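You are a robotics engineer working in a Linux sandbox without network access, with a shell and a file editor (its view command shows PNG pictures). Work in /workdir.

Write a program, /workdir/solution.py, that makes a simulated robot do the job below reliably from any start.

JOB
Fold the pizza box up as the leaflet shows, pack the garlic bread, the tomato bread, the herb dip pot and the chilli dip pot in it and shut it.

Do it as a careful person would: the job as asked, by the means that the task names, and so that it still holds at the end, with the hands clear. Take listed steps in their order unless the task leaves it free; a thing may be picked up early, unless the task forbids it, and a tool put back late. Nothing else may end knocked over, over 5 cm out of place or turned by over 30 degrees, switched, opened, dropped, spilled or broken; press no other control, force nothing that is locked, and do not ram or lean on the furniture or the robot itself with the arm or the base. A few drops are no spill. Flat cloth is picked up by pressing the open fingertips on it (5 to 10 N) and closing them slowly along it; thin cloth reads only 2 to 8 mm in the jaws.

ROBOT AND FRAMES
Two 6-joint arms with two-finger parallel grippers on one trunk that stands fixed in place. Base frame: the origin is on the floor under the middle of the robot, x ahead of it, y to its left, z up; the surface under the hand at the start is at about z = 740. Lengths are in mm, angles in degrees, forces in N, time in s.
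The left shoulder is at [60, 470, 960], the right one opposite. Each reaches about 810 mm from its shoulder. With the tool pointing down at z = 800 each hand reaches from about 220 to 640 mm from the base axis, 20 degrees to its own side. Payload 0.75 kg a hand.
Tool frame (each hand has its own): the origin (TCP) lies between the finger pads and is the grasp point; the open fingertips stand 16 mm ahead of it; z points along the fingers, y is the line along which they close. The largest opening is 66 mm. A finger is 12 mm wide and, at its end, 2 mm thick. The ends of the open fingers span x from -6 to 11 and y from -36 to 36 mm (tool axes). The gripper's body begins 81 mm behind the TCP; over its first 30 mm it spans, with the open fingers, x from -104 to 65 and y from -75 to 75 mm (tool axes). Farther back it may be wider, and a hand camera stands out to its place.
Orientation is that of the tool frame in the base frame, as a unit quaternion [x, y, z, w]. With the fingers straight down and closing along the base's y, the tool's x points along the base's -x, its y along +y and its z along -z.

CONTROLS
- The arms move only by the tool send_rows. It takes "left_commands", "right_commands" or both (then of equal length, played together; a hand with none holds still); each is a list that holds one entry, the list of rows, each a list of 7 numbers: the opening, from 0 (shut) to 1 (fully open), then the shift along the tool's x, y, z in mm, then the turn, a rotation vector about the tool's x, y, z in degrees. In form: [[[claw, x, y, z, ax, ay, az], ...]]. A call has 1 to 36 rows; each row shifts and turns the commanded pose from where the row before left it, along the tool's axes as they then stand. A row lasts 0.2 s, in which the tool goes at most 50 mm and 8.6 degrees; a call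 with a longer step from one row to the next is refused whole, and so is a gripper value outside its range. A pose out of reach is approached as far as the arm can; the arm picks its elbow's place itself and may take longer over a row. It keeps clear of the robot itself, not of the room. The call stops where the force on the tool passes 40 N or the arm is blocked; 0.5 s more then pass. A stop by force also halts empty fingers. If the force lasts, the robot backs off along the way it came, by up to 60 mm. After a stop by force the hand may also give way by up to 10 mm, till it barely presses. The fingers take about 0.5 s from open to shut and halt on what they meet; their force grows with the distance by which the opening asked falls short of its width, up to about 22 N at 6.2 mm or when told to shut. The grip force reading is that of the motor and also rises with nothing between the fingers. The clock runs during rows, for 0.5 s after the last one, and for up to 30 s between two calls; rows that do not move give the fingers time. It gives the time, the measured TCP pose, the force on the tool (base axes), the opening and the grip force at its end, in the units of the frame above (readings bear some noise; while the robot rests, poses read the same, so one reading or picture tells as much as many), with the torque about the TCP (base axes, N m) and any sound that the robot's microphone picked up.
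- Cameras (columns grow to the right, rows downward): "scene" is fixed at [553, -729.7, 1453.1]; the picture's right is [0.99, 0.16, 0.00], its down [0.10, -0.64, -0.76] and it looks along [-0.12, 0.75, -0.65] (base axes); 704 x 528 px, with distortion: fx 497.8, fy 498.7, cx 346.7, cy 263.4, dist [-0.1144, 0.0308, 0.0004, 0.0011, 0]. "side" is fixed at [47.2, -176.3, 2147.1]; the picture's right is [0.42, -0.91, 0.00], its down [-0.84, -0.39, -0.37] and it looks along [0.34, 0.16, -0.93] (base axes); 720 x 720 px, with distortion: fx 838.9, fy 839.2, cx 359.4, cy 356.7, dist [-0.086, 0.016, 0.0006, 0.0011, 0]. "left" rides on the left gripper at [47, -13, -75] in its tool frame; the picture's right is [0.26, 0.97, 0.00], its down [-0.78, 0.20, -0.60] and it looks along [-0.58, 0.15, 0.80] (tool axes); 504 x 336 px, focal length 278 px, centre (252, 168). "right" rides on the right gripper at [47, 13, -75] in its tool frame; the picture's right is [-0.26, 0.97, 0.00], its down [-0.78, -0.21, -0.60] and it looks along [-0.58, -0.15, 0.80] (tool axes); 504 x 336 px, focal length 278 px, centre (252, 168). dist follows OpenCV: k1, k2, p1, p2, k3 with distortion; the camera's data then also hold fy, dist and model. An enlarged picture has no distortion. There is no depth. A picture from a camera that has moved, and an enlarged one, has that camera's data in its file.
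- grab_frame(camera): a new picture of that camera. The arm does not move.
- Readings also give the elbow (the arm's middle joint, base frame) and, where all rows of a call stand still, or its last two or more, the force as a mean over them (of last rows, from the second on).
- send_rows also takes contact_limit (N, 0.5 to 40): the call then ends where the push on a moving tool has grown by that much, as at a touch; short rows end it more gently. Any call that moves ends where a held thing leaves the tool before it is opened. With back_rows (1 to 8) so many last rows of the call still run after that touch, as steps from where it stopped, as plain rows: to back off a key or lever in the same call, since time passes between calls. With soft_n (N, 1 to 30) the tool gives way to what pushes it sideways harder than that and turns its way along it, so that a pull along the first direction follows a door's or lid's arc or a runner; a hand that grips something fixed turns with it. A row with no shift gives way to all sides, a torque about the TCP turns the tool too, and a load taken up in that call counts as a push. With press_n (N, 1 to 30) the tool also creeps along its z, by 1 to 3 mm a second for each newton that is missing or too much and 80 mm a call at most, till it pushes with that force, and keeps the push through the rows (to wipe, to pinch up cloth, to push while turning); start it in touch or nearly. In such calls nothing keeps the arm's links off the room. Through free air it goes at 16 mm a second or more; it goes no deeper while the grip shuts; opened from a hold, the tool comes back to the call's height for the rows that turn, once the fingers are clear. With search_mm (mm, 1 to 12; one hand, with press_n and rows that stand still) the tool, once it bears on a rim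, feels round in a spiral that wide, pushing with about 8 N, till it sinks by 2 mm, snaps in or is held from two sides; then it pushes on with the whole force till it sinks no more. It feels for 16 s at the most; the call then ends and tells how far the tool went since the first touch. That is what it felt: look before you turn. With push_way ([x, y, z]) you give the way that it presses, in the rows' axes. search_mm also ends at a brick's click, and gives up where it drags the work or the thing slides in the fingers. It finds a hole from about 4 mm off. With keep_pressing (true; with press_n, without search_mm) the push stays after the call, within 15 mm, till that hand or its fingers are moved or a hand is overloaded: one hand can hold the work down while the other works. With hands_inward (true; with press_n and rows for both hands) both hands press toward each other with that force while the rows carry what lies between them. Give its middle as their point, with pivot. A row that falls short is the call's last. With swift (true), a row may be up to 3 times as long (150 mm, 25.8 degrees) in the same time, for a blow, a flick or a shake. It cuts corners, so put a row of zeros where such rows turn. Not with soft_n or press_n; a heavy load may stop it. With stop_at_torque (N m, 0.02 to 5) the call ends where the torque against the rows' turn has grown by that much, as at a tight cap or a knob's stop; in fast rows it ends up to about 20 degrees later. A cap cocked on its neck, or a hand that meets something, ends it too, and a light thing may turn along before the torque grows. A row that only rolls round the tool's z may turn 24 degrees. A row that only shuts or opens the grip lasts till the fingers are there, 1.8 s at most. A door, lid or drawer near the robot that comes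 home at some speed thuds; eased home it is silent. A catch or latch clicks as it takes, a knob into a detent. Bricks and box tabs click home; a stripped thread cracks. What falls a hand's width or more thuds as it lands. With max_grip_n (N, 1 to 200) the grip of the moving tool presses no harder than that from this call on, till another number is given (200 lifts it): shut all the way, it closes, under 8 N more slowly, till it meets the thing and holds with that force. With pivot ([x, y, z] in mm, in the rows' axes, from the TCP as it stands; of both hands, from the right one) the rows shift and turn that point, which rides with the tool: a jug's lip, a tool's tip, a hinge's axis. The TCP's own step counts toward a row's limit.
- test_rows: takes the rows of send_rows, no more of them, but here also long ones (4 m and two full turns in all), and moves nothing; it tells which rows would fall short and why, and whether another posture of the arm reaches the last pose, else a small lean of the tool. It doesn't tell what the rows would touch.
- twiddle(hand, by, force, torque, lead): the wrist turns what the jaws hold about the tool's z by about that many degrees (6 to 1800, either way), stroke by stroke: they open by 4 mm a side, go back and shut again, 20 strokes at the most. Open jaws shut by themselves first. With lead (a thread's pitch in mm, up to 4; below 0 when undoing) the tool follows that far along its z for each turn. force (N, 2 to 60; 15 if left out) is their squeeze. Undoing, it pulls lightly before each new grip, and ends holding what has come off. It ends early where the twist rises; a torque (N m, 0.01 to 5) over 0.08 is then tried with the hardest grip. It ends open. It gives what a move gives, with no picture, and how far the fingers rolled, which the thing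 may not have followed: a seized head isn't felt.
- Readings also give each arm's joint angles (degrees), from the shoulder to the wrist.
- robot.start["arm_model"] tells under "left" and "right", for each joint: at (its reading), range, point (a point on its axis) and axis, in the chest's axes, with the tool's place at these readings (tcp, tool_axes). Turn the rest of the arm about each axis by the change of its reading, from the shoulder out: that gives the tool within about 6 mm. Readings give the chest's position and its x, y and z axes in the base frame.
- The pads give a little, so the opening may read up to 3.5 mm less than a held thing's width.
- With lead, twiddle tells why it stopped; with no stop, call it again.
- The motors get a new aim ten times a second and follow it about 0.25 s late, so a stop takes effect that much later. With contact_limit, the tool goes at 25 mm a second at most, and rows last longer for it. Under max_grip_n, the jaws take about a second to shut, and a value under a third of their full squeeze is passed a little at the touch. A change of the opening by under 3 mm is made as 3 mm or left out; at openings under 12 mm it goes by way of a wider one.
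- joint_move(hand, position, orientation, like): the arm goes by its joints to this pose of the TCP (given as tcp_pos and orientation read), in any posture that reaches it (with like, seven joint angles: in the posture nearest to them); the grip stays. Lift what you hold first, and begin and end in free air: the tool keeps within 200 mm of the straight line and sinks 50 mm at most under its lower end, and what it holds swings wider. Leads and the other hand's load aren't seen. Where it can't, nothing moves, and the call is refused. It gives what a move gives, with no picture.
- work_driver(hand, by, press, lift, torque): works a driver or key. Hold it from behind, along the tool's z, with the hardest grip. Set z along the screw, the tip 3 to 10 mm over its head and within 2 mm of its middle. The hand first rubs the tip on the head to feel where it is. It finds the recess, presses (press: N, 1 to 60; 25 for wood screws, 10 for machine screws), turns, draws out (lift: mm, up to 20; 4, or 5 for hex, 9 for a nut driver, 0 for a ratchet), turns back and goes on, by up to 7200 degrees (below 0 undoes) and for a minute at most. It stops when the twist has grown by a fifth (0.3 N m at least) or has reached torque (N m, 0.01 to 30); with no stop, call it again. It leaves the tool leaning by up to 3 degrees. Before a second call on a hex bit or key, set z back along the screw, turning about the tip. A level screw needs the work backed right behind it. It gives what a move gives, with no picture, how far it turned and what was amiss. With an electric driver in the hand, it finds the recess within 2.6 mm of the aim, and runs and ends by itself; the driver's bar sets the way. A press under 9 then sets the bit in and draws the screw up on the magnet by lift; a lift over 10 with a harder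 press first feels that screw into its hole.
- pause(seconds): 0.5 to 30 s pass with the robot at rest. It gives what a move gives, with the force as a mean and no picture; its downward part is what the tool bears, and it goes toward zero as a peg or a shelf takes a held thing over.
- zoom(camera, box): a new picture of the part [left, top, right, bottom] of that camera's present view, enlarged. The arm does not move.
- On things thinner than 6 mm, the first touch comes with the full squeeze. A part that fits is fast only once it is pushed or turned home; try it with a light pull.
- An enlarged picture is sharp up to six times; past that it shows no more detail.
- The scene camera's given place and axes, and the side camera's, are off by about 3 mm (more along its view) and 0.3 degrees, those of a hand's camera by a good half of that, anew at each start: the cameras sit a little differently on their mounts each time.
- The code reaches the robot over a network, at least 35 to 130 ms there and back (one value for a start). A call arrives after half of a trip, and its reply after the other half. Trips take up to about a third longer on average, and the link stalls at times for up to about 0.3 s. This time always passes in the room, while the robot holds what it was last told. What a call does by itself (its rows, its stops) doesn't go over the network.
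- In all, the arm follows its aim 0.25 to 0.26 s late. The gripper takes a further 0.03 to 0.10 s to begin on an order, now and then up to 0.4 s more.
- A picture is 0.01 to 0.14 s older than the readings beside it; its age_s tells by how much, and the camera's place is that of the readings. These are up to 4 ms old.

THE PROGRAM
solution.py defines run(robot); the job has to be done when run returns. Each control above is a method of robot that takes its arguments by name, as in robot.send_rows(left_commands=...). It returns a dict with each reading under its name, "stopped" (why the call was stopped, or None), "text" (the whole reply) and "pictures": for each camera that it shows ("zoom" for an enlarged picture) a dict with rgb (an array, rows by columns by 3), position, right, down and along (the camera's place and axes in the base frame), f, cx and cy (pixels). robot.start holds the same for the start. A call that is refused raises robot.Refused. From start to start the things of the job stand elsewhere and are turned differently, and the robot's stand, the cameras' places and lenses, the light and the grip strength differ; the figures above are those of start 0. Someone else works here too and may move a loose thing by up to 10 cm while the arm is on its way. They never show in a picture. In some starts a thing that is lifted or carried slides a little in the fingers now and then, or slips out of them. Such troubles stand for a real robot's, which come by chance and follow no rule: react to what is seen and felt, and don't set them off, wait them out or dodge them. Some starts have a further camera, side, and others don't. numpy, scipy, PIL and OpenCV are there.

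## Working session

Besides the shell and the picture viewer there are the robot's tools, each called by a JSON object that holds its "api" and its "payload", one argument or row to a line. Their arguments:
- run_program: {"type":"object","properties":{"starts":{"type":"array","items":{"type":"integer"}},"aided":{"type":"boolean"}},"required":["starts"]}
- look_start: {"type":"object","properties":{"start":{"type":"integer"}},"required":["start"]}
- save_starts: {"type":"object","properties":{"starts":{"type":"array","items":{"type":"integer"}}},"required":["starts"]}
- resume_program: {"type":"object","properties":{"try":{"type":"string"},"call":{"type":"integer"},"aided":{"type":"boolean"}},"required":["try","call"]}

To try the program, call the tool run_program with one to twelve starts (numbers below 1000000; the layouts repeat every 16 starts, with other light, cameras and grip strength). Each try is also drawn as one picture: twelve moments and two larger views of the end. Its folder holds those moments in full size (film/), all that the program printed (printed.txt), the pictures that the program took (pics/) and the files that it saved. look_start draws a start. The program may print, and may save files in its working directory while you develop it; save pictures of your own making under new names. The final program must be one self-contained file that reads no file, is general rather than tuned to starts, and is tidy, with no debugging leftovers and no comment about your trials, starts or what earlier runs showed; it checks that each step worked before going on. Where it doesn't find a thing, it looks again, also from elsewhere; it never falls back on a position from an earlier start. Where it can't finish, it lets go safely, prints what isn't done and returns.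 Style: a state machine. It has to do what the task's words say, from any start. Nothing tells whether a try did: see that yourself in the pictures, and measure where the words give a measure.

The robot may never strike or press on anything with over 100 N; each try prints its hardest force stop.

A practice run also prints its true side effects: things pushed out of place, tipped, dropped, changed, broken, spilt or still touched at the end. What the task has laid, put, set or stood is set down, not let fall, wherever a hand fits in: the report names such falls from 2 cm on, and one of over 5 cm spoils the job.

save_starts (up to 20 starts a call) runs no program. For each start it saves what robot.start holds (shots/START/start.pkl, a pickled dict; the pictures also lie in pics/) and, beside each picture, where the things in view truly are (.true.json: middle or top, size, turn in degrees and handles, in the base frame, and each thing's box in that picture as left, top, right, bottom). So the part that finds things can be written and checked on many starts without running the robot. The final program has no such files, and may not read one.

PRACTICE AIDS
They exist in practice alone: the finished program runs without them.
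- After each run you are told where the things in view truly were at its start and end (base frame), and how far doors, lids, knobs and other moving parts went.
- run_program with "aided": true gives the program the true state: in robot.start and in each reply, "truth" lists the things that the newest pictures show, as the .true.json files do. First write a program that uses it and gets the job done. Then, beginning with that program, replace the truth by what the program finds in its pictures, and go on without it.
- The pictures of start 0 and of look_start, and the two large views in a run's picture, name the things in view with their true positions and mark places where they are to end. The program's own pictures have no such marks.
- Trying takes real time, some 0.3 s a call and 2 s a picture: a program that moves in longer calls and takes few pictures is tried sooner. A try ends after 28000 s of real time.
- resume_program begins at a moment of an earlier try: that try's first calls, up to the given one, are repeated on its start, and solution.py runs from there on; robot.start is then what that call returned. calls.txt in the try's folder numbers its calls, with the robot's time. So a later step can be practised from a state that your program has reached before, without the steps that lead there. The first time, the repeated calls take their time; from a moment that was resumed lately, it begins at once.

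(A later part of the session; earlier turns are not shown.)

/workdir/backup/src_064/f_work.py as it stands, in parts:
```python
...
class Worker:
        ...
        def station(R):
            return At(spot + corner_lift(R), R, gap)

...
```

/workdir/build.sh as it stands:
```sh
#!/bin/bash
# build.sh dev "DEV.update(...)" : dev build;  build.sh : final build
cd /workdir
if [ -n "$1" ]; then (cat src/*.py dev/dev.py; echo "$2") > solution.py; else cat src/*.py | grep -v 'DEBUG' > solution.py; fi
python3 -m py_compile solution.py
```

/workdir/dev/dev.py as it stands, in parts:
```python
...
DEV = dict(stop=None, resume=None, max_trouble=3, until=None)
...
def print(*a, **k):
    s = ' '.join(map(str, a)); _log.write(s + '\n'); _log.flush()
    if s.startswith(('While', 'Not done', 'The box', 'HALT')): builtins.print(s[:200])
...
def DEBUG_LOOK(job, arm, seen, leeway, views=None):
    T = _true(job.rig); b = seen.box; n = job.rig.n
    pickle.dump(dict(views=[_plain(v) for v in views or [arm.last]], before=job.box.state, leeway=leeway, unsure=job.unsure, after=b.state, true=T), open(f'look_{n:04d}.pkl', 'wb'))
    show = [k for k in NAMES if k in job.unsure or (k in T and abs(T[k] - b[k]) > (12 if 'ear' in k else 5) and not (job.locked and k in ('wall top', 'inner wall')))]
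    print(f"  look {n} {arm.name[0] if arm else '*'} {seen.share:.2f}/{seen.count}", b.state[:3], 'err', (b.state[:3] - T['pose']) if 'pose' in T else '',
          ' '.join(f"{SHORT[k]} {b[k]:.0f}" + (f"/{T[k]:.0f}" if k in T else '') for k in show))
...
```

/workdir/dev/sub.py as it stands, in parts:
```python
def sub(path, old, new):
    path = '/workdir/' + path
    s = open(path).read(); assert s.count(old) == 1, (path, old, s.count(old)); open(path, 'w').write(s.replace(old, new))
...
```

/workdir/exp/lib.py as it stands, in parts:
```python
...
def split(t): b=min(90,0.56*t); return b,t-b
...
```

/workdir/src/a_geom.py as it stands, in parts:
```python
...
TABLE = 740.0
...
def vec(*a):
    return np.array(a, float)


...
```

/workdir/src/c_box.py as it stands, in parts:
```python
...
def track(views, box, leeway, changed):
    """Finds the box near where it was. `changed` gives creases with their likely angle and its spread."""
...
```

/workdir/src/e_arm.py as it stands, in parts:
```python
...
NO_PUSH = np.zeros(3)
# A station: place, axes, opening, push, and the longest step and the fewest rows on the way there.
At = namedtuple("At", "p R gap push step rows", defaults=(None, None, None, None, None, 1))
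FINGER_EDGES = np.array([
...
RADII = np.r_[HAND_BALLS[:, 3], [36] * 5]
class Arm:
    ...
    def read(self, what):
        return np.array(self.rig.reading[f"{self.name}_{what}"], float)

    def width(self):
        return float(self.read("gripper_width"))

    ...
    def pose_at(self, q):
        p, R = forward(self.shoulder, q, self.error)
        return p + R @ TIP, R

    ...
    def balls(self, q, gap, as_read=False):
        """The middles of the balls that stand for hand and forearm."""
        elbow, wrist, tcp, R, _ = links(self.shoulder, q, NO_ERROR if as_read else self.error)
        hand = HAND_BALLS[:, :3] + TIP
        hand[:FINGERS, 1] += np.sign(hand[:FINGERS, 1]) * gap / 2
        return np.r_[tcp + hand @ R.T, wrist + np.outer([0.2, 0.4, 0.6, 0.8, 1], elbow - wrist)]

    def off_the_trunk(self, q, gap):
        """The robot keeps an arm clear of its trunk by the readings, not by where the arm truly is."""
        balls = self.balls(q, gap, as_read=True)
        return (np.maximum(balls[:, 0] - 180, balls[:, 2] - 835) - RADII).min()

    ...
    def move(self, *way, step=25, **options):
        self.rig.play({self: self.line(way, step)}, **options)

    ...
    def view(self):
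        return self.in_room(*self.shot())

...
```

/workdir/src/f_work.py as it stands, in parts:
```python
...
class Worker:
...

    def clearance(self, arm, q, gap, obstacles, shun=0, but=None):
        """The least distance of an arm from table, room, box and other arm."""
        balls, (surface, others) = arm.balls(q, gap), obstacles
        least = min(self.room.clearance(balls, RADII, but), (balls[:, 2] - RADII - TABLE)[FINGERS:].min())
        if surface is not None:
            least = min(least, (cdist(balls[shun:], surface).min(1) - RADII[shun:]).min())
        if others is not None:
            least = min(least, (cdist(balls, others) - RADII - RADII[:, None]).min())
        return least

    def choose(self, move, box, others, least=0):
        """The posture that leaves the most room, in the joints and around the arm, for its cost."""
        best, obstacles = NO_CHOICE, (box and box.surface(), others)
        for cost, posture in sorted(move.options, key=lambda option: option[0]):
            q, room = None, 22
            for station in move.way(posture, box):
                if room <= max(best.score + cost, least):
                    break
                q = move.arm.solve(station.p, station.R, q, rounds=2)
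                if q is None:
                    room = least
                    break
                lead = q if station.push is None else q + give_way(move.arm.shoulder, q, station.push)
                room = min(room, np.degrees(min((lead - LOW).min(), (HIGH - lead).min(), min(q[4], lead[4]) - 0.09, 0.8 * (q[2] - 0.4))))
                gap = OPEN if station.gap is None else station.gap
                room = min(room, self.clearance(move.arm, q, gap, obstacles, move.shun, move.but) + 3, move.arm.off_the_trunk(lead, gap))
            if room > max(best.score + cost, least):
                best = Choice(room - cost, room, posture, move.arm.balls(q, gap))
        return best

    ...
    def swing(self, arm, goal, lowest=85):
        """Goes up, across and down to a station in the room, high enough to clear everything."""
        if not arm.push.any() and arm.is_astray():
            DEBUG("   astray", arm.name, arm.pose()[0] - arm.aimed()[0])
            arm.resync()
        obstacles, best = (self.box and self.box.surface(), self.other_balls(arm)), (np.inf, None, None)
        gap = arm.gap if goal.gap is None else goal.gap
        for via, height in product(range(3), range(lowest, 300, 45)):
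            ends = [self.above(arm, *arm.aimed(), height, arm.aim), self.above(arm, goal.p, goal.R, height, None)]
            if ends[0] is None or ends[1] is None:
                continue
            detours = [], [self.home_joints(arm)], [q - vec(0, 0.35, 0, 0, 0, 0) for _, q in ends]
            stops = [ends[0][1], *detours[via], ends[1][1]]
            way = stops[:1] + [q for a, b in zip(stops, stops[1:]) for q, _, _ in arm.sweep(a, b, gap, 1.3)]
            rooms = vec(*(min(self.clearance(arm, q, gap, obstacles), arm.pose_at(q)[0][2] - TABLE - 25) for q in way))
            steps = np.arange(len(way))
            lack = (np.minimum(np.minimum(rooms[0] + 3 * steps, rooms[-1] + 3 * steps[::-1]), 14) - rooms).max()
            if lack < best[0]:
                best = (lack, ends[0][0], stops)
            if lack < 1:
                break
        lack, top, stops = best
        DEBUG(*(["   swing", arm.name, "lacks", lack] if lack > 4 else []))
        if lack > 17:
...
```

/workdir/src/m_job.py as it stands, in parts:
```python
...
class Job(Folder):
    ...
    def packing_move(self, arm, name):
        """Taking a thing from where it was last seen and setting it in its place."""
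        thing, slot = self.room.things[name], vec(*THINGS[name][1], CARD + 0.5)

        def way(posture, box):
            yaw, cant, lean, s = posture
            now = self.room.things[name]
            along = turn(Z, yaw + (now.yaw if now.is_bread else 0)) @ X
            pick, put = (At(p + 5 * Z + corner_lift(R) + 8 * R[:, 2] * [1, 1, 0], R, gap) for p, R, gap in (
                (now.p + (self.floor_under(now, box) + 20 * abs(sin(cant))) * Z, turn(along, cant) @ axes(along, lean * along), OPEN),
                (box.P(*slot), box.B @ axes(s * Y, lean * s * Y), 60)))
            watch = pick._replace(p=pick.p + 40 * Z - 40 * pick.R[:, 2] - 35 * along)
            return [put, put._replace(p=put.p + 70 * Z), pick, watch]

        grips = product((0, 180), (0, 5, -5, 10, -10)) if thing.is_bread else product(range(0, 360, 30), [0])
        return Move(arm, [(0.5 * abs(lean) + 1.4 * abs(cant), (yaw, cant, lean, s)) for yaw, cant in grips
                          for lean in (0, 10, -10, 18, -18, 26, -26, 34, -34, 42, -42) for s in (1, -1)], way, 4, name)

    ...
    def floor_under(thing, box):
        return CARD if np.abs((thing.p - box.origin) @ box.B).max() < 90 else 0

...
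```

```bash
cd /workdir && cat src/d_room.py; cat dev/dev.py
```

```text
# ------------------------------------------------------ the things to be packed

# Length, width and height, and the place in the box.
THINGS = {"garlic bread": (vec(89, 48, 20), (35, 24)), "tomato bread": (vec(89, 48, 20), (-35, 24)),
          "herb dip pot": (vec(53, 53, 22), (35, -53)), "chilli dip pot": (vec(53, 53, 22), (-35, -53))}


class Thing(namedtuple("Thing", "name x y yaw score")):
    """A bread or a pot where it was seen. A bread's length lies along `yaw`."""

    @property
    def is_bread(self):
        return "bread" in self.name

    @property
    def p(self):
        return vec(self.x, self.y, TABLE)

    def ring(self, z, scale=1.0):
        a = np.linspace(0, 2 * math.pi, 28, endpoint=False)
        round_ = np.column_stack([np.cos(a), np.sin(a), 0 * a])
        shape = np.sign(round_) * np.abs(round_)**(0.75 if self.is_bread else 1) * THINGS[self.name][0] / 2
        return self.p + z * Z + scale * shape @ rz(math.radians(self.yaw)).T


def strange(view, box):
    """Up to 1 where a picture shows something that is neither table nor card, -1 on those, 0 on the robot."""
    chroma = np.log((view.smooth[..., ::2] + 8) / (view.smooth[..., 1:2] + 8))
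    coloured = np.maximum(view.card, (chroma < -0.12).all(-1))
    pale = np.clip((view.smooth.min(-1) - 130) / 60, 0, 1)
    result = np.maximum(coloured, 0.7 * pale) * (1 - view.table) - view.table
    on_box = cv2.dilate(view.mask(box.polygons()), np.ones((5, 5))) > 0
    if (on_box & (view.card > 0.5)).sum() > 200:
        plain = on_box & (view.card > 0.5)
        off = chroma - np.median(chroma[plain], 0)
        deeper, other = off @ [0.8, -0.6], off @ [0.6, 0.8]
        lit = view.light > np.median(view.light[plain]) - 0.25
        odd = np.maximum(np.maximum(np.abs(other) / 0.09, -deeper / 0.18), deeper / np.where(lit, 0.16, 0.4))
        result = np.where(on_box, np.clip(3 * (odd - 1), -1, 1) * (1 - view.table) * (1 - view.hidden), result)
    return result.astype(np.float32)


def search_thing(views, box, name, around, reach, taken):
    """The best match for a thing's shape within `reach` of a place, other than the things `taken`."""
    mm, n = 3.0, int(reach / 3) + 24
    corner, shape = around[:2] - n * mm, (2 * n + 1, 2 * n + 1)
    maps = [strange(view, box) for view in views]
    tops = np.array([view.from_above(m, corner, shape, mm, TABLE + 20) for view, m in zip(views, maps)])
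    evidence = (tops.sum(0) / np.maximum(np.abs(tops).sum(0), 0.7)).astype(np.float32)
    places = corner + mm * np.indices(shape).transpose(1, 2, 0)
    allowed = np.linalg.norm(places - around[:2], axis=-1) <= reach
    for other in taken:
        allowed &= np.linalg.norm(places - other.p[:2], axis=-1) > 42
    best = Thing(name, *around[:2], 0, -1)
    for yaw in range(0, 180, 10) if best.is_bread else [0]:
        inner = np.zeros((47, 47), np.uint8)
        cv2.fillPoly(inner, [np.round(Thing(name, 0, 0, yaw, 0).ring(0)[:, 1::-1] / mm + 23).astype(np.int32)], 1)
        rim = cv2.dilate(inner, cv2.getStructuringElement(cv2.MORPH_ELLIPSE, (11, 11))) - inner
        kernel = (inner / inner.sum() - rim / rim.sum()).astype(np.float32) / 2
        score = np.where(allowed, cv2.filter2D(evidence, -1, kernel, borderType=cv2.BORDER_CONSTANT), -1)
        at = np.unravel_index(np.argmax(score), shape)
        if score[at] > best.score:
            best = Thing(name, *places[at], yaw, score[at])

    def covered(x):
        thing, total = best._replace(x=x[0], y=x[1], yaw=x[2]), 0
        body = np.r_[thing.ring(THINGS[name][0][2], 0.97), thing.ring(2, 0.97 if thing.is_bread else 0.82)]
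        for view, m in zip(views, maps):
            if view.depth(body).min() > 20:
                mask = np.zeros(m.shape, np.uint8)
                cv2.fillConvexPoly(mask, cv2.convexHull(((view.project(body) - 0.5) * 16).astype(np.int32)), 1, shift=4)
                total += m[mask > 0].sum()
        return total - 0.5 * ((x - best[1:4])**2).sum()

    return Thing(name, *climb(covered, vec(*best[1:4]), [X, Y, 2 * Z][:2 + best.is_bread], 4, 0.5), best.score)


def redness(views, thing):
    """How much more red than green the top of a thing looks."""
    values = []
    for view in views:
        q = view.project(np.concatenate([thing.ring(20, scale) for scale in (0.3, 0.55, 0.8)]))
        red, green = (sample(view.smooth[..., c], q) + 8 for c in (0, 1))
        values += np.log(red / green)[(sample(view.hidden, q, 0, 1) == 0) & (sample(view.table, q) < 0.5)].tolist()
    return np.mean(values) if values else 0.0


def search_things(views, box):
    """Finds four things on the table. The longer two are the breads, and colour tells the rest."""
    names, spots = list(THINGS), []
    for _ in names:
        spots.append(max((search_thing(views, box, name, vec(500, y), 330, spots) for name in names[::2] for y in (330, -160)),
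                         key=lambda thing: thing.score))
    matches = sorted(([search_thing(views, box, name, spot.p, 20, []) for name in names[::2]] for spot in spots),
                     key=lambda match: match[1].score - match[0].score)
    found = [thing for kind in (0, 1) for thing in sorted((match[kind] for match in matches[2 * kind:2 * kind + 2]),
                                                          key=lambda thing: redness(views, thing))]
    return [thing._replace(name=name) for name, thing in zip(names, found)]


# ------------------------------------------------------------------ the room

class Room:
    """What stands in the hands' way. A place is free once the table has been seen through it."""

    CORNER, SHAPE, CELL = vec(100, -700, TABLE), (80, 140, 42), 10.0

    def __init__(self):
        self.x, self.y, self.z = self.CORNER[:, None, None, None] + self.CELL * np.indices(self.SHAPE)
        self.free = np.zeros(self.SHAPE, bool)
        self.blue = np.zeros(self.SHAPE[:2], bool)
        self.things = {}
        self.edge = None
        self.set_solid((self.x > 590 + 0.35 * (self.z - TABLE)) | (self.y < -340) & (self.z < TABLE + 160))

    def set_solid(self, solid):
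        """Only at the back of the table does anything stand as high as the hands travel."""
        solid = solid & ((self.z < TABLE + 160) | (self.x > 570))
        robot = (self.x < 195) & (self.z < 865)
        outside, inside = (distance_transform_edt(part) * self.CELL for part in (~(solid | robot), solid | robot))
        self.distance = np.where(outside > 0, outside - self.CELL / 2, self.CELL / 2 - inside)

    def carve(self, view, box):
        through = cv2.erode(np.maximum(view.table, view.card * view.mask(box.polygons())), np.ones((3, 3)))
        self.blue |= view.from_above(view.table, self.CORNER, self.SHAPE[:2], self.CELL, TABLE) > 0.9
        for k, z in enumerate(self.z[0, 0]):
            if z < view.p[2] - 30:
                self.free[..., k] |= view.from_above(through, self.CORNER, self.SHAPE[:2], self.CELL, z) > 0.9

    def build(self):
        """What is not free and stands on the table is solid. It may lean away from the robot."""
        rows = self.blue.sum(0) > 8
        self.edge = np.percentile(self.x[self.blue.argmax(0), 0, 0][rows], 25) - self.CELL / 2
        floor = ~self.free[..., 0] & (self.x[..., 0] > self.edge + 25)
        for thing in self.things.values():
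            floor &= np.hypot(self.x[..., 0] - thing.x, self.y[..., 0] - thing.y) > THINGS[thing.name][0][0] / 2 + 28
        solid = np.zeros(self.SHAPE, bool)
        solid[..., 0] = cv2.morphologyEx(floor.astype(np.uint8), cv2.MORPH_OPEN, np.ones((3, 3)))
        for k in range(1, self.SHAPE[2]):
            solid[..., k] = ~self.free[..., k] & (solid[..., k - 1] | np.roll(solid[..., k - 1], k % 2, 0))
        self.set_solid(solid)

    def clearance(self, P, radii=0.0, but=None):
        """The least distance of some balls from what stands in the room, but for one of the things."""
        least = (map_coordinates(self.distance, ((P - self.CORNER) / self.CELL).T, order=1, mode="nearest") - radii).min()
        for thing in self.things.values():
            if thing.name != but and np.abs(P - thing.p).max(1).min() < 130:
                least = min(least, (cdist(P, thing.ring(12, 0.8)).min(1) - radii).min() - 8)
        return least



# development helpers, appended after the src modules
import pickle, os, time, glob, sys, types, traceback
np.set_printoptions(precision=1, suppress=True, linewidth=200)
DEV = dict(stop=None, resume=None, max_trouble=3, until=None)
class _Halt(BaseException): pass
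import builtins
_log = open('log.txt', 'w')
def print(*a, **k):
    s = ' '.join(map(str, a)); _log.write(s + '\n'); _log.flush()
    if s.startswith(('While', 'Not done', 'The box', 'HALT')): builtins.print(s[:200])
def DEBUG(*a):
    if a: print(*a)
_call = Rig.call
_seen = Counter()
def _logged(self, control, **kw):
    self.n = n = getattr(self, 'n', 0) + 1
    try: r = _call(self, control, **kw)
    except Stopped as e:
        print('  STOP', n, control, str(e)[:250].replace('(the readings are from after the stop); the commanded pose is now the measured one', '')); raise
    except self.robot.Refused as e:
        self.n -= 1; print('  REFUSED', n, control, str(e)[:150]); raise
    if r.get('pictures') and 'truth' in r: self.tr = {t['name']: t for t in r['truth']}
    if r.get('stopped'): print('  STOP', self.n, r['stopped'][:150])
    for l in r['text'].split('\n'):
        if l.strip() and not l.startswith(('left_', 'right_', 'time_s', 'chest', 'stops so far', 'left joints', 'right joints')) and control not in ('grab_frame', 'zoom'):
            key = ''.join(c for c in l if not c.isdigit())[:25]
            _seen[key] += 1
            if _seen[key] < 6 or 'heard' in l: print('  >>', self.n, l[:220])
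    return r
Rig.call = _logged
SHORT = {'base': 'tip', 'near wall': 'nW', 'far wall': 'fW', 'near front ear': 'nFE', 'far front ear': 'fFE', 'near back ear': 'nBE', 'far back ear': 'fBE', 'front wall': 'FW', 'wall top': 'WT', 'inner wall': 'IW', 'back wall': 'BW', 'lid': 'lid', 'near wing': 'nWg', 'far wing': 'fWg', 'flap': 'flap'}
def _true(rig):
    T = getattr(rig, 'tr', {}); out = {}
    for name in NAMES:
        k = 'pizza box ' + name.replace('near wall', 'right side').replace('far wall', 'left side').replace('near', 'right').replace('far', 'left').replace('wing', 'lid wing').replace('flap', 'lid flap')
        if k in T and 'now' in T[k]: out[name] = T[k]['now']
    b = T.get('pizza box')
    if b: out['base'] = b['tilt']; out['pose'] = vec(*b['centre'][:2], b['yaw'] % 360 - 180)
    return out
def _plain(v): return dict(rgb=v.rgb, p=v.p, R=v.R, f=v.f, c=v.c, dist=v.dist, doubt=v.doubt)
_view = Arm.view
def _keep(self):
    self.last = _view(self); return self.last
Arm.view = _keep
def DEBUG_LOOK(job, arm, seen, leeway, views=None):
    T = _true(job.rig); b = seen.box; n = job.rig.n
    pickle.dump(dict(views=[_plain(v) for v in views or [arm.last]], before=job.box.state, leeway=leeway, unsure=job.unsure, after=b.state, true=T), open(f'look_{n:04d}.pkl', 'wb'))
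    show = [k for k in NAMES if k in job.unsure or (k in T and abs(T[k] - b[k]) > (12 if 'ear' in k else 5) and not (job.locked and k in ('wall top', 'inner wall')))]
    print(f"  look {n} {arm.name[0] if arm else '*'} {seen.share:.2f}/{seen.count}", b.state[:3], 'err', (b.state[:3] - T['pose']) if 'pose' in T else '',
          ' '.join(f"{SHORT[k]} {b[k]:.0f}" + (f"/{T[k]:.0f}" if k in T else '') for k in show))
_w = []
def DEBUG_W(arm, end=False):
    _w.append(round(arm.width(), 1))
    if end: print('   w', *_w); _w.clear()
def DEBUG_MISS(job, arm): print('   miss', (arm.pose()[0] - arm.aimed()[0]) @ job.box.B, 'F', arm.read('contact_force') @ job.box.B)
def snap(job, P, half=170, cam='side'):
    rig = job.rig; v = View(DEV['pics0'][cam]); q = v.project(np.array(P, float)); w, h = v.size
    r = half * v.f[0] / np.linalg.norm(P - v.p)
    return rig.call('zoom', camera=cam, box=[int(max(0, q[0] - r * w / h)), int(max(0, q[1] - r)), int(min(w, q[0] + r * w / h)), int(min(h, q[1] + r))])
def DEBUG_SNAP(job, tag):
    if not hasattr(job.rig, 'tr'): return
    T = {}
    for cam in ('side', 'scene'): snap(job, job.box.P(0, -50, 80), 190, cam); T.update(_true(job.rig))
    print('  snap', job.rig.n, tag, T.get('pose'), ' '.join(f"{SHORT[k]} {T[k]:.0f}" for k in NAMES if k in T and 'ear' not in k))
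def tell(job, tag, arm=None, at=(0, 60, 30), half=150, cams=('side',)):
    T = {}
    for cam in cams: snap(job, job.box.P(*at), half, cam); T.update(_true(job.rig))
    s = f"{job.rig.n} {tag} {T.get('pose')} " + ' '.join(f"{SHORT[k]} {T[k]:.0f}" for k in NAMES if k in T and abs(T[k]) > 0.6)
    if arm: s += f" | p{(arm.pose()[0] - job.box.origin) @ job.box.B} d{(arm.pose()[0] - arm.aimed()[0]) @ job.box.B} w{arm.width()} F{(arm.read('contact_force') @ job.box.B).round()}"
    print(s)
def DEBUG_TELL(job, *a, **k):
    if hasattr(job.rig, 'tr'): tell(job, *a, **k)
def DEBUG_SURVEY(job, seen): print('survey', job.box.state[:3], seen.share, seen.count, _true(job.rig).get('pose'))
def DEBUG_ROOM(job, found):
    print('edge', job.room.edge, *[f"{t.name[:4]} {t.x:.0f},{t.y:.0f},{t.yaw:.0f} s{t.score:.2f};" for t in found])
    pickle.dump(([_plain(v) for v in job.views], job.box.state), open('survey.pkl', 'wb'))
    h = (job.room.distance < 0).sum(2); cv2.imwrite('room.png', cv2.resize(cv2.applyColorMap((h * 6).astype(np.uint8), cv2.COLORMAP_JET)[::-1, ::-1], None, fx=4, fy=4, interpolation=0))
def DEBUG_THING(job, t):
    T = getattr(job.rig, 'tr', {}).get(t.name)
    pickle.dump(dict(views=[_plain(a.last) for a in job.rig.arms if getattr(a, "last", None)], box=job.box.state, seen=tuple(t), true=T), open(f'thing_{job.rig.n:04d}.pkl', 'wb'))
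    print(f"  thing {job.rig.n} {t.name[:4]} {t.x:.0f},{t.y:.0f},{t.yaw:.0f} s{t.score:.2f}", T and (T['centre'], T['yaw'], T['tilt']))
def _reg():
    m = types.ModuleType('devmod'); sys.modules['devmod'] = m
    for k, v in list(globals().items()):
        if isinstance(v, type) and v.__module__ in (__name__, 'devmod', 'builtins') and k in ('Job', 'Folder', 'Worker', 'Rig', 'Arm', 'View', 'Box', 'Room', 'Thing'): v.__module__ = 'devmod'; setattr(m, k, v)
def DEBUG_START(job):
    DEV['t0'] = time.time(); DEV['troubles'] = 0
    if DEV['resume']:
        _reg(); robot = DEV['robot']
        if isinstance(DEV['resume'], list):
            def far(c):
                r = pickle.load(open(glob.glob(f'/workdir/runs/{c[0]}/state_{c[1]}.pkl')[0], 'rb'))[0].rig.reading
                return abs(r['time_s'] - robot.start['time_s']) + sum(np.abs(np.subtract(r[k], robot.start[k])).sum() for k in ('left_tcp_pos', 'right_tcp_pos'))
            DEV['resume'] = min(DEV['resume'], key=far)
        run, n = DEV['resume']; print('resume', run, n)
        old, state, DEV['pics0'] = pickle.load(open(glob.glob(f'/workdir/runs/{run}/state_{n}.pkl')[0], 'rb'))
        job.just_found = False; job.__dict__.update(old.__dict__); job.rig.robot, job.rig.reading = robot, robot.start
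        r = Room(); job.room.x, job.room.y, job.room.z = r.x, r.y, r.z
        if 'exp' in DEV: DEV['exp'](job); raise _Halt
        return state
    DEV['pics0'] = {k: v for k, v in job.rig.robot.start['pictures'].items() if k in ('side', 'scene')}
    return 'survey'
def DEBUG_STATE(job, state):
    rig = job.rig; n = getattr(rig, 'n', 0)
    if n and state != 'find_things':
        _reg(); robot, rig.robot = rig.robot, None
        keep = [a.__dict__.pop('last', None) for a in rig.arms]; big = {k: job.room.__dict__.pop(k) for k in 'xyz'}
        job.room.distance = job.room.distance.astype(np.float32); sc = job.scene; job.scene = sc.placed(sc.p, sc.R)
        for k in ('rgb', 'smooth', 'light', 'warm', 'hidden', 'card', 'table', 'evidence'): job.scene.__dict__.pop(k, None)
        pickle.dump((job, state, DEV['pics0']), open(f'state_{n}.pkl', 'wb')); rig.robot = robot; job.room.__dict__.update(big)
        for a, k in zip(rig.arms, keep): a.last = k
    print(f"== {state} @{n} t={rig.reading['time_s']:.0f} real={time.time() - DEV['t0']:.0f}", flush=True)
    if state == DEV['until']:
        if 'then' in DEV: DEV['then'](job)
        raise _Halt
def DEBUG_TROUBLE(job):
    print('   at', ' < '.join(f.name for f in traceback.extract_tb(sys.exc_info()[2])[:0:-1]))
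    try: DEBUG_SNAP(job, 'trouble')
    except Exception as e: print(e)
    DEV['troubles'] += 1
    if DEV['troubles'] > DEV['max_trouble']: raise _Halt
_run = run
def run(robot):
    DEV['robot'] = robot
    if DEV.get('auto') and robot.start['time_s'] < 1: DEV['resume'] = None
    if DEV['resume']: Job.__init__ = lambda self, robot: None
    try: _run(robot)
    except _Halt: print('HALT')
    except Exception: print(traceback.format_exc()); raise
```

```bash
cd /workdir && sed -n '/== pack @600/,$p' runs/114_start183/log.txt | cut -c1-190 | head -90; for s in 176 177 178 179 180 181 182 183 184 185 188 190; do echo $s $(grep look runs/114_start$s/log.txt | tail -2 | cut -c1-120); done
```

```text
== pack @600 t=1348 real=833
  thing 603 herb 452,-296,0 s0.92 None
slide [424.  123.   -2.8] to [387.  65.   0.]
  look 606 l 0.97/57 [423.3 123.4  -2.5] err  
   pinch the front wall 8.5
  look 614 l 0.88/123 [384.8  65.    0.2] err  
  thing 617 herb 450,-296,0 s0.87 None
  thing 622 herb 450,-296,0 s0.85 None
   w 48.4
   w 48.4
  look 635 r 0.94/170 [384.2  79.5   3.5] err  
  thing 636 herb 420,10,0 s0.94 None
== pack @636 t=1415 real=872
  thing 638 chil 590,-271,0 s0.91 None
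  thing 640 chil 590,-271,0 s0.92 None
  thing 645 chil 614,-318,0 s0.20 None
== pack @645 t=1425 real=877
  thing 647 chil 616,-318,0 s0.88 None
  thing 649 chil 616,-318,0 s0.87 None
  thing 654 chil 615,-319,0 s0.87 None
   w 48.4
   w 48.4
  look 667 r 0.98/201 [382.4  78.8   3.6] err  
  thing 668 chil 346,29,0 s0.86 None
== pack @668 t=1454 real=893
== swing_lid @668 t=1454 real=893
slide [382.4  78.8   3.6] to [420. 110.   0.]
  look 671 l 1.00/52 [381.2  77.8   3.6] err  
   pinch the front wall 8.5
  look 679 l 0.85/168 [421.6 111.5   0.1] err  
  look 681 l 0.96/54 [420.7 111.5   0. ] err  
   pinch the front wall 8.5
  STOP 692 send_rows stopped in row 2 (right hand): the arm was blocked (hand on something outside); the commanded pose is now the measured one
While bringing the lid over: stopped in row 2 (right hand): the arm was blocked (hand on something outside); the commanded pose is now the measured one
   at call < _logged < play < bring_lid_over < swing_lid
  look 707 * 0.92/703 [447.4 139.9   9.1] err  BW 10 lid 45
== swing_lid @707 t=1539 real=956
== fold_wings @707 t=1539 real=956
slide [447.4 139.9   9.1] to [420. 125.   0.]
  look 709 l 0.98/56 [446.5 139.7   9. ] err  
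   pinch the front wall 8.5
  look 717 l 0.90/145 [421.2 123.6   0.5] err  
  look 721 r 0.90/26 [418.1 122.4   0.6] err  tip 6
   miss [-2.2 -5.4 -3.9] F [-2.  -3.1 12.3]
  look 729 r 0.98/253 [420.4 123.8   0.2] err  nWg 107
== fold_wings @729 t=1592 real=987
== lift_lid_off @729 t=1592 real=987
  look 733 r 0.98/297 [420.5 124.6   0.3] err  BW 1 lid 2
  look 738 r 0.97/147 [424.2 119.4  -0.3] err  
   prop (-10, 0.4)
   pinch the wing 2.2
== lift_lid_off @745 t=1636 real=1018
  look 749 r 0.93/243 [426.6 127.3  -1.1] err  BW 10 lid 8
== pack @749 t=1644 real=1022
== swing_lid @749 t=1644 real=1022
  look 752 l 0.98/60 [425.2 126.7  -1. ] err  
   pinch the front wall 8.3
== shut @765 t=1679 real=1050
  look 767 l 0.96/93 [437.7 140.9  -7.4] err  BW 66 lid 62
While shutting the lid: the wings have not entered the box
   at press_lid_shut < shut
  look 781 * 0.91/505 [458.  195.9 -10.2] err  BW 49 lid 33 nWg 88 fWg 100
== shut @781 t=1713 real=1072
== swing_lid @781 t=1713 real=1072
slide [458.  195.9 -10.2] to [420. 155.   0.]
  look 783 l 0.98/57 [457.5 196.8 -10. ] err  
   pinch the front wall 8.3
  look 791 l 0.78/100 [417.3 154.4  -0.2] err  
  look 793 l 1.00/57 [416.6 155.1  -0.2] err  
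   pinch the front wall 8.3
== shut @805 t=1764 real=1105
  look 807 l 0.96/71 [418.7 154.6  -0.9] err  BW 92 lid 62
  look 816 l 0.89/238 [420.5 153.9   0.1] err  BW 88 lid 87 flap 112
== shut @816 t=1802 real=1128
== check @816 t=1802 real=1128
  look 820 r 0.96/252 [419.5 152.1   0.4] err  BW 86 lid 89
The box is folded, packed and shut.
176 look 752 l 0.84/135 [380.5 226.5 0.8] err BW 83 lid 94 flap 82 look 756 r 0.93/208 [383.3 224.7 0.4] err BW 92 lid 87
177 look 751 l 0.99/185 [424.5 148.5 1.1] err BW 88 lid 90 flap 121 look 755 r 0.79/294 [422.7 137.6 1. ] err BW 84 lid 92
178 look 998 l 0.95/196 [418.3 151.6 -0.5] err BW 89 lid 88 flap 122 look 1002 r 0.92/254 [418.8 145.7 -0.3] err BW 90 lid 88
179 look 784 l 0.98/208 [378.8 239.8 2.6] err BW 87 lid 92 flap 125 look 788 r 0.95/310 [378.1 225.9 2.9] err BW 86 lid 92
180 look 677 l 0.98/213 [377.1 237.7 1.3] err BW 83 lid 94 flap 115 look 681 r 0.90/325 [375.1 227.4 1.4] err BW 87 lid 91
181 look 733 l 0.90/139 [412.2 188.1 3. ] err BW 89 lid 87 flap 85 look 737 r 0.92/265 [418.6 185.5 1.9] err BW 103 lid 76
182 look 765 l 0.97/203 [430.5 225. 1.8] err BW 88 lid 91 flap 124 look 769 r 0.98/314 [431.6 212.3 2. ] err BW 89 lid 89
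183 look 816 l 0.89/238 [420.5 153.9 0.1] err BW 88 lid 87 flap 112 look 820 r 0.96/252 [419.5 152.1 0.4] err BW 86 lid 89
184 look 861 l 0.94/161 [414.3 198.8 0.2] err BW 89 lid 88 flap 112 look 865 r 0.95/282 [412.1 196.5 -0. ] err BW 86 lid 91
185 look 720 l 0.98/195 [420.2 161.1 1.1] err BW 88 lid 91 flap 124 look 724 r 0.76/284 [417.9 149.8 1.1] err BW 84 lid 92
188 look 716 l 0.79/162 [422.4 208.2 2.2] err BW 92 lid 84 flap 52 look 720 r 0.93/340 [420.3 206.9 1.5] err BW 88 lid 91
190 look 716 l 0.99/205 [373.6 213.6 0.7] err BW 87 lid 92 flap 125 look 720 r 0.78/274 [373.5 201. 0.5] err BW 86 lid 91
```

```bash
cd /workdir && cat dev/sub.py dev/dryall.sh && grep -n "swing(" src/*.py | cut -c1-150 && for s in 176 177 178 179 180 181 182 183 184 185 188 190; do echo $s $(grep '^==' runs/114_start$s/log.txt | awk '{print $2}' | uniq -c | awk '{printf "%s:%s ", $2, $1}' | sed 's/survey:1 find_things:1//'); done
```

```text
def sub(path, old, new):
    path = '/workdir/' + path
    s = open(path).read(); assert s.count(old) == 1, (path, old, s.count(old)); open(path, 'w').write(s.replace(old, new))
def between(path, a, b, new):
    path = '/workdir/' + path
    s = open(path).read(); i = s.index(a); j = s.index(b, i) if b else len(s); open(path, 'w').write(s[:i] + new + s[j:])
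#!/bin/bash
# dryall.sh run:call ... : dry runs, condensed
cd /workdir
one() { r=${1%%:*}; n=${1##*:}; python3 dev/dry.py "${r}" $n > /tmp/dry_$r.txt 2>&1; }
export -f one
printf '%s\n' "$@" | xargs -P2 -I{} bash -c 'one {}'
for a in "$@"; do r=${a%%:*}; echo "$r: slides $(grep -c '^slide' /tmp/dry_$r.txt) $(grep '^==' /tmp/dry_$r.txt | tail -1 | cut -c1-40) | $(grep 'posture\|prop\|lacks' /tmp/dry_$r.txt | awk '$1!="posture" || $3<6' | tr -s ' \n' ' ' | cut -c1-150) | $(grep -A1 'While\|Not done\|The box\|Error' /tmp/dry_$r.txt | tr '\n' ' ' | cut -c1-200)"; done
src/f_work.py:109:    def swing(self, arm, goal, lowest=85):
src/f_work.py:160:            self.swing(arm, At(*arm.pose_at(self.home_joints(arm)), OPEN), 130)
src/f_work.py:252:        self.swing(arm, way(self.posture_for(move), self.box)[0])
src/f_work.py:300:        self.swing(move.arm, over)
src/f_work.py:319:        self.swing(move.arm, first._replace(p=first.p + up * Z, gap=OPEN))
src/g_fold.py:257:        self.swing(right, far)
src/g_fold.py:382:        self.swing(right, high, 130)
src/g_fold.py:415:        self.swing(self.right, behind._replace(p=behind.p + self.box.B @ vec(0, -50, 40)))
src/m_job.py:37:                    self.swing(arm, At(p, R, OPEN))
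src/m_job.py:230:        self.swing(arm, way()[3])
src/m_job.py:269:        self.swing(arm, over_put._replace(gap=0), 75)
src/m_job.py:294:            self.swing(arm, pick._replace(p=pick.p + 30 * Z, gap=0), 75)
176 raise_walls:9 fold_ears:5 raise_walls:3 raise_front:3 lock_front:2 raise_lid:2 fold_wings:9 lift_lid_off:2 pack:6 swing_lid:1 shut:2 check:1
177 raise_walls:9 fold_ears:5 raise_walls:3 raise_front:3 lock_front:3 raise_lid:2 fold_wings:11 lift_lid_off:2 pack:5 swing_lid:1 shut:2 check:1
178 raise_walls:10 fold_ears:5 raise_walls:3 raise_front:3 lock_front:2 raise_lid:2 fold_wings:18 lift_lid_off:2 pack:5 swing_lid:1 shut:2 check:1
179 raise_walls:8 fold_ears:5 raise_walls:3 raise_front:3 lock_front:2 raise_lid:3 fold_wings:11 lift_lid_off:2 pack:6 swing_lid:1 shut:2 check:1
180 raise_walls:8 fold_ears:5 raise_walls:3 raise_front:3 lock_front:2 raise_lid:2 fold_wings:8 lift_lid_off:2 pack:5 swing_lid:1 shut:2 check:1
181 raise_walls:9 fold_ears:5 raise_walls:3 raise_front:3 lock_front:3 raise_lid:2 fold_wings:9 lift_lid_off:2 pack:5 swing_lid:1 shut:2 check:1
182 raise_walls:8 fold_ears:5 raise_walls:3 raise_front:3 lock_front:3 raise_lid:2 fold_wings:10 lift_lid_off:2 pack:5 swing_lid:1 shut:2 check:1
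183 raise_walls:8 fold_ears:5 raise_walls:3 raise_front:3 lock_front:2 raise_lid:2 fold_wings:9 lift_lid_off:2 pack:6 swing_lid:2 fold_wings:2 lift_lid_off:2 pack:1 swing_lid:1 shut:2 swing_lid:1 shut:2 check:1
184 raise_walls:11 fold_ears:5 raise_walls:3 raise_front:3 lock_front:3 raise_lid:2 fold_wings:10 lift_lid_off:2 pack:6 swing_lid:1 shut:2 check:1
185 raise_walls:9 fold_ears:5 raise_walls:3 raise_front:3 lock_front:2 raise_lid:2 fold_wings:9 lift_lid_off:2 pack:5 swing_lid:1 shut:2 check:1
188 raise_walls:8 fold_ears:5 raise_walls:3 raise_front:3 lock_front:2 raise_lid:2 fold_wings:9 lift_lid_off:2 pack:6 swing_lid:1 shut:2 check:1
190 raise_walls:10 fold_ears:5 raise_walls:3 raise_front:3 lock_front:2 raise_lid:2 fold_wings:8 lift_lid_off:2 pack:5 swing_lid:1 shut:2 check:1
```

```bash
cd /workdir && sed -n '/== fold_wings/,/== lift_lid_off/p' runs/114_start178/log.txt | cut -c1-150 | head -90
```

```text
== fold_wings @541 t=1200 real=685
   posture right 10 5
  look 543 r 1.00/87 [370.5 120.9  -0. ] err  
   w 57.7 45.0 45.0
  look 559 r 0.97/208 [368.8 120.3   0.4] err  fWg 2
== fold_wings @559 t=1230 real=706
   posture right 9 5
  look 561 r 1.00/99 [369.8 120.9   0.1] err  
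   w 61.1 46.8 46.8
  look 578 r 0.98/208 [369.4 120.2   0.1] err  fWg 26
== fold_wings @578 t=1260 real=727
slide [369.4 120.2   0.1] to [420. 125.   0.]
  look 582 l 0.96/24 [369.7 117.2   0.5] err  BW 15 lid -2
   pinch the front wall 8.7
  look 590 l 0.98/132 [420.7 123.3   0.2] err  
   posture right 10 0
  look 594 r 0.97/29 [422.3 125.3  -0. ] err  tip 6
   w 1.9
  look 605 r 0.97/213 [420.9 123.8  -0.1] err  fWg 64
== fold_wings @605 t=1321 real=767
  look 607 r 1.00/37 [421.8 124.6  -0.2] err  
   miss [-1.1 -6.5 -7.7] F [ 5.3  2.9 11. ]
  look 615 r 0.96/218 [420.9 123.7  -0.2] err  fWg 104
== fold_wings @615 t=1353 real=790
   posture right 11 0
  look 617 r 1.00/30 [421.3 124.1  -0.3] err  
   w 58.6 46.5 46.5
  look 634 r 0.98/221 [421.3 123.9  -0.1] err  nWg 0
== fold_wings @634 t=1391 real=815
   posture right 11 0
  look 636 r 1.00/30 [421.5 124.2  -0.3] err  
   w 59.2 46.5 46.5
  look 652 r 0.97/217 [421.1 123.7  -0.1] err  nWg 0
== fold_wings @652 t=1428 real=837
   posture right 11 0
  look 654 r 1.00/30 [421.3 123.9  -0.2] err  
   w 57.4 45.9 45.9
  look 671 r 0.98/219 [421.  123.9  -0.1] err  nWg 0
== fold_wings @671 t=1466 real=860
   posture right 11 0
  look 673 r 1.00/29 [421.2 124.1  -0.2] err  
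   w 59.2 46.5 46.5
  look 688 r 0.98/220 [420.9 123.8  -0.1] err  nWg 0
== fold_wings @688 t=1502 real=887
   posture right 11 0
  look 690 r 1.00/29 [421.2 124.1  -0.2] err  
   w 58.3 48.4 48.4
  look 706 r 0.97/209 [420.7 123.9  -0.1] err  nWg 0
== fold_wings @706 t=1539 real=910
   posture right 11 0
  look 708 r 1.00/29 [420.9 124.1  -0.2] err  
   w 60.1 47.4 47.4
  look 725 r 0.98/207 [420.8 123.7  -0.1] err  nWg 0
== fold_wings @725 t=1576 real=933
   posture right 11 0
  look 727 r 1.00/28 [421.  124.1  -0.2] err  
   w 59.8 47.1 47.1
  look 745 r 0.97/204 [420.4 124.   -0. ] err  nWg 0
== fold_wings @745 t=1614 real=955
   posture right 11 0
  look 747 r 1.00/28 [420.7 123.9  -0.2] err  
   w 55.8 46.5 46.5
  look 763 r 0.98/203 [420.2 123.7  -0. ] err  nWg 0
== fold_wings @763 t=1651 real=977
   posture right 11 0
  look 765 r 1.00/28 [420.5 123.7  -0.1] err  
   w 57.0 47.1 47.1
  look 781 r 0.98/201 [420.4 123.7  -0. ] err  nWg 3
== fold_wings @781 t=1688 real=1000
   posture right 11 0
  look 783 r 1.00/21 [420.4 124.   -0.1] err  
   w 55.2 41.9 41.9
  look 799 r 0.97/198 [419.7 124.6   0.4] err  nWg 29
== fold_wings @799 t=1724 real=1023
  look 801 r 1.00/20 [420.  124.9   0.3] err  
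   w 2.2
  look 812 r 0.97/205 [420.4 124.5   0.1] err  nWg 61
== fold_wings @812 t=1757 real=1044
  look 814 r 1.00/24 [420.6 124.5  -0. ] err  
   miss [-6.5 -8.8 -4.2] F [-0.   1.6  7.1]
  look 822 r 0.98/243 [419.6 124.1   0.1] err  nWg 100
== fold_wings @822 t=1788 real=1062
  look 824 r 1.00/45 [419.8 124.3   0.2] err  
   w 2.2
  look 836 r 0.98/229 [419.6 123.9   0.2] err  flap 78
== fold_wings @836 t=1826 real=1086
== lift_lid_off @836 t=1826 real=1086
```

```bash
cd /workdir && python3 - <<'E'
import glob,re,math
rows=[]
for f in sorted(glob.glob('runs/11[04]_start*/log.txt')):
    L=open(f).read().split('\n')
    for i,l in enumerate(L):
        m=re.match(r'   w ([\d.]+) ([\d.]+) ([\d.]+)$',l)
        if m:
            nxt=next((x for x in L[i+1:i+6] if 'look' in x),'')
            mm=re.search(r'(nWg|fWg|flap|nW|fW|IW) (-?\d+)',nxt)
            if mm: rows.append((mm.group(1),f.split('/')[1][9:],float(m.group(1)),float(m.group(2)),int(mm.group(2))))
for k in ('fWg','nWg','flap','nW','fW'):
    print(k,' '.join(f"{r[1]}:{r[2]:.0f}>{r[3]:.0f}={r[4]}" for r in rows if r[0]==k))
E
```

```text
fWg 161:60>46=11 161:58>46=34 162:62>48=0 162:60>49=11 162:56>45=34 163:60>46=21 165:61>48=6 165:62>49=30 167:59>48=29 168:58>46=14 168:58>45=40 169:57>45=12 169:56>46=34 170:62>47=24 171:60>48=16 173:59>48=10 173:60>49=33 175:59>47=1 175:57>45=21 176:57>47=6 176:59>46=22 177:61>47=6 177:60>48=33 178:58>45=2 178:61>47=26 179:60>47=10 179:61>48=35 180:58>45=20 181:56>47=11 181:58>48=33 182:59>44=11 182:56>46=23 183:60>48=6 183:57>47=32 184:59>50=8 184:60>47=29 185:61>47=9 185:58>46=33 188:63>48=14 188:54>45=33 190:63>48=27
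nWg 161:60>48=0 161:59>46=25 162:60>47=9 162:58>48=37 163:61>49=0 163:60>47=1 163:61>47=25 165:58>47=22 167:59>47=7 167:59>47=33 168:62>49=25 169:59>46=25 170:57>47=20 171:61>48=26 173:58>46=21 175:54>45=0 175:60>48=-1 175:60>47=3 175:56>46=20 176:61>47=26 177:59>47=0 177:59>47=5 177:57>48=25 178:59>46=0 178:59>46=0 178:57>46=0 178:59>46=0 178:58>48=0 178:60>47=0 178:60>47=0 178:56>46=0 178:57>47=3 178:55>42=29 179:58>48=4 179:54>46=20 180:57>45=27 181:61>49=26 182:58>44=12 182:3>30=21 183:58>47=20 184:61>47=26 185:59>46=20 188:58>46=37 190:59>48=22
flap 161:61>47=35 162:60>47=34 163:61>46=29 165:61>47=26 167:63>48=34 168:58>44=30 169:61>48=35 170:61>47=35 171:60>45=31 173:57>43=30 174:59>47=21 175:60>46=23 175:61>48=24 176:61>46=27 177:59>45=27 178:59>43=29 179:59>46=29 180:60>48=33 181:59>46=25 182:60>45=27 183:59>47=34 184:61>46=16 185:61>45=30 188:60>45=30 190:59>44=31
nW 161:60>49=25 162:57>48=5 162:57>47=26 163:59>52=4 163:59>49=29 165:58>50=25 167:59>50=17 168:57>50=32 169:59>48=18 170:62>53=6 170:60>51=32 171:62>53=15 173:58>49=12 173:56>46=35 174:60>52=0 174:56>47=4 174:58>48=24 175:60>52=6 175:61>52=25 176:60>52=8 176:55>48=34 177:57>48=3 177:58>50=27 178:58>50=0 178:58>46=22 179:60>50=24 180:59>49=25 181:60>50=24 182:56>45=22 183:59>50=19 184:59>49=11 184:54>45=35 185:59>51=6 185:59>50=29 188:59>50=27 190:60>52=16
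fW 171:53>44=9 175:58>50=2 175:58>48=12 175:56>49=24 176:59>50=7 176:55>46=25 178:56>47=35 179:57>49=7 179:57>48=28 180:57>47=12 181:58>50=3 181:57>47=21 182:60>52=4 188:59>50=11 188:56>47=28
```

```bash
cd /workdir && python3 - <<'E'
exec(open('dev/sub.py').read())
sub('src/e_arm.py', '''# A station: place, axes, opening, push, and the longest step and the fewest rows on the way there.
At = namedtuple("At", "p R gap push step rows", defaults=(None, None, None, None, None, 1))''',
'''# A station: place, axes, opening, push, the longest step and the fewest rows on the way there,
# and how much more room than usual the hand is to leave the box.
At = namedtuple("At", "p R gap push step rows berth", defaults=(None, None, None, None, None, 1, 0))''')
sub('src/f_work.py', 'def clearance(self, arm, q, gap, obstacles, shun=0, but=None):', 'def clearance(self, arm, q, gap, obstacles, shun=0, but=None, berth=0):')
sub('src/f_work.py', "least = min(least, (cdist(balls[shun:], surface).min(1) - RADII[shun:]).min())", "least = min(least, (cdist(balls[shun:], surface).min(1) - RADII[shun:]).min() - berth)")
sub('src/f_work.py', '''                room = min(room, self.clearance(move.arm, q, gap, obstacles, move.shun, move.but) + 3, move.arm.off_the_trunk(lead, gap))
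''', '''                room = min(room, self.clearance(move.arm, q, gap, obstacles, move.shun, move.but, station.berth) + 3,
                           move.arm.off_the_trunk(lead, gap))
''')
sub('src/f_work.py', '''        gap = arm.gap if goal.gap is None else goal.gap
        for via''', '''        gap = arm.gap if goal.gap is None else goal.gap
        widths = [gap] if goal.gap is not None else [0, arm.width()]
        for via''')
sub('src/f_work.py', '''            rooms = vec(*(min(self.clearance(arm, q, gap, obstacles), arm.pose_at(q)[0][2] - TABLE - 25) for q in way))
''', '''            rooms = vec(*(min(arm.pose_at(q)[0][2] - TABLE - 25, *(self.clearance(arm, q, w, obstacles) for w in widths))
                          for q in way))
''')
sub('src/m_job.py', '''            return [put, put._replace(p=put.p + 70 * Z), pick, watch]
''', '''            berth = -8 if self.floor_under(now, box) else 4 if now.is_bread else 14
            return [put._replace(berth=-8), put._replace(p=put.p + 70 * Z), pick._replace(berth=berth), watch._replace(berth=berth)]
''')
sub('src/m_job.py', "for s in (1, -1)], way, 4, name)", "for s in (1, -1)], way, 0, name)")
sub('src/m_job.py', "self.swing(arm, over_put._replace(gap=0), 75)\n", "self.swing(arm, over_put._replace(gap=None), 75)\n        DEBUG_OVER(self, arm)\n")
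sub('src/m_job.py', "self.swing(arm, pick._replace(p=pick.p + 30 * Z, gap=0), 75)", "self.swing(arm, pick._replace(p=pick.p + 30 * Z, gap=None), 75)")
open('dev/dev.py','a').write('''
def DEBUG_OVER(job, arm):
    if DEV.get('over'):
        seen = track([arm.view()], job.box, 25, {}); print('  OVER'); DEBUG_LOOK(job, arm, seen, 25)
''')
E
dev/dryall.sh 110_start{161,162,163,165,167,168,169,170,171,173,174,175}:60 095_start{4,6}:60 072_start0:60 102_start{12,3}:60 114_start183:60
```

```text
110_start161: slides 7 == check @605 t=1019 cpu=22 [420. 170.   |  | The box is folded, packed and shut. 
110_start162: slides 7 == check @607 t=1028 cpu=24 [420. 125.   |  posture right 5 0  | The box is folded, packed and shut. 
110_start163: slides 8 == check @623 t=1062 cpu=23 [375. 215.   |  posture right 4 0  | The box is folded, packed and shut. 
110_start165: slides 8 == check @625 t=1061 cpu=17 [419. 200.   |  | The box is folded, packed and shut. 
110_start167: slides 5 == check @584 t=979 cpu=17 [420. 125.    |  posture right 1 0  | The box is folded, packed and shut. 
110_start168: slides 8 == check @614 t=1050 cpu=23 [419. 185.   |  posture right 3 0 posture left 4 7  | The box is folded, packed and shut. 
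110_start169: slides 4 == check @587 t=975 cpu=21 [420. 140.    |  posture right 5 0 posture right 4 0  | The box is folded, packed and shut. 
110_start170: slides 7 == check @605 t=1005 cpu=17 [400. 170.   |  posture right 2 0  | The box is folded, packed and shut. 
110_start171: slides 7 == check @615 t=1052 cpu=22 [419. 185.   |  posture right 5 0 posture right 5 21  | The box is folded, packed and shut. 
110_start173: slides 4 == check @587 t=979 cpu=12 [400. 185.    |  posture left 1 14 posture right 2 0  | The box is folded, packed and shut. 
110_start174: slides 7 == check @611 t=1022 cpu=19 [375. 200.   |  | The box is folded, packed and shut. 
110_start175: slides 6 == check @596 t=1011 cpu=18 [420. 170.   |  | The box is folded, packed and shut. 
095_start4: slides 7 == check @613 t=1036 cpu=19 [375. 215.   |  | The box is folded, packed and shut. 
095_start6: slides 6 == check @605 t=1023 cpu=16 [429. 200.   |  | The box is folded, packed and shut. 
072_start0: slides 7 == check @605 t=997 cpu=17 [375. 185.    |  | The box is folded, packed and shut. 
102_start12: slides 6 == check @591 t=995 cpu=22 [399. 185.    |  | The box is folded, packed and shut. 
102_start3: slides 7 == check @608 t=1021 cpu=21 [375. 215.   |  posture right 4 2 posture right 5 17  | The box is folded, packed and shut. 
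114_start183: slides 7 == check @611 t=1026 cpu=14 [420. 125.   |  posture right 5 0  | The box is folded, packed and shut. 
```

```bash
cd /workdir && for r in 110_start168 110_start171 110_start173 102_start3 114_start183 095_start6; do echo "-- $r"; sed -n '/== pack/,/== shut/p' /tmp/dry_$r.txt | grep -v 'look\|thing\|   w \|pinch' | cut -c1-70 | tr '\n' ';' ; echo; done; ./build.sh dev "DEV.update(resume=('114_start183',600), over=True, until='swing_lid')"; ls runs/114_start183/state_600.pkl
```

```text
-- 110_start168
== pack @511 t=836 cpu=9 [439. 125.   0.];== pack @525 t=865 cpu=9 [439. 125.   0.];   posture left 4 7;== pack @538 t=891 cpu=16 [439. 125.   0.];slide [439. 125.   0.] to [414.  50.   0.];== pack @564 t=941 cpu=19 [414.  50.   0.];   posture right 8 13;== pack @577 t=970 cpu=23 [414.  50.   0.];== swing_lid @577 t=970 cpu=23 [414.  50.   0.];slide [414.  50.   0.] to [419. 185.   0.];== shut @603 t=1022 cpu=23 [419. 185.   0.];
-- 110_start171
== pack @512 t=847 cpu=10 [414. 125.   0.];== pack @526 t=870 cpu=10 [414. 125.   0.];== pack @539 t=901 cpu=14 [414. 125.   0.];slide [414. 125.   0.] to [414.  50.   0.];   posture right 12 9;== pack @565 t=951 cpu=17 [414.  50.   0.];   posture right 5 21;== pack @578 t=972 cpu=21 [414.  50.   0.];== swing_lid @578 t=972 cpu=21 [414.  50.   0.];slide [414.  50.   0.] to [419. 185.   0.];== shut @604 t=1024 cpu=22 [419. 185.   0.];
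-- 110_start173
== pack @484 t=781 cpu=7 [420. 170.   0.];== pack @498 t=809 cpu=7 [420. 170.   0.];== pack @511 t=830 cpu=7 [420. 170.   0.];slide [420. 170.   0.] to [375.  65.   0.];   posture right 12 5;== pack @537 t=878 cpu=11 [375.  65.   0.];== pack @550 t=899 cpu=11 [375.  65.   0.];== swing_lid @550 t=899 cpu=11 [375.  65.   0.];slide [375.  65.   0.] to [400. 185.   0.];== shut @576 t=950 cpu=11 [400. 185.   0.];
-- 102_start3
== pack @516 t=834 cpu=11 [387. 155.   0.];== pack @530 t=857 cpu=11 [387. 155.   0.];== pack @543 t=883 cpu=11 [387. 155.   0.];   posture right 5 17;== pack @558 t=922 cpu=16 [387. 155.   0.];   posture right 11 13;== pack @571 t=943 cpu=20 [387. 155.   0.];== swing_lid @571 t=943 cpu=20 [387. 155.   0.];slide [387. 155.   0.] to [375. 215.   0.];== shut @597 t=993 cpu=20 [375. 215.   0.];
-- 114_start183
== pack @508 t=831 cpu=9 [420. 125.   0.];== pack @522 t=856 cpu=9 [420. 125.   0.];== pack @535 t=880 cpu=9 [420. 125.   0.];slide [420. 125.   0.] to [375.  80.   0.];== pack @561 t=927 cpu=13 [375.  80.   0.];== pack @574 t=948 cpu=13 [375.  80.   0.];== swing_lid @574 t=948 cpu=13 [375.  80.   0.];slide [375.  80.   0.] to [420. 125.   0.];== shut @600 t=998 cpu=13 [420. 125.   0.];
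-- 095_start6
== pack @514 t=850 cpu=9 [424. 110.   0.];== pack @528 t=874 cpu=9 [424. 110.   0.];== pack @541 t=899 cpu=9 [424. 110.   0.];   posture right 6 13;== pack @555 t=923 cpu=12 [424. 110.   0.];== pack @568 t=944 cpu=15 [424. 110.   0.];== swing_lid @568 t=944 cpu=15 [424. 110.   0.];slide [424. 110.   0.] to [429. 200.   0.];== shut @594 t=995 cpu=16 [429. 200.   0.];
runs/114_start183/state_600.pkl
```

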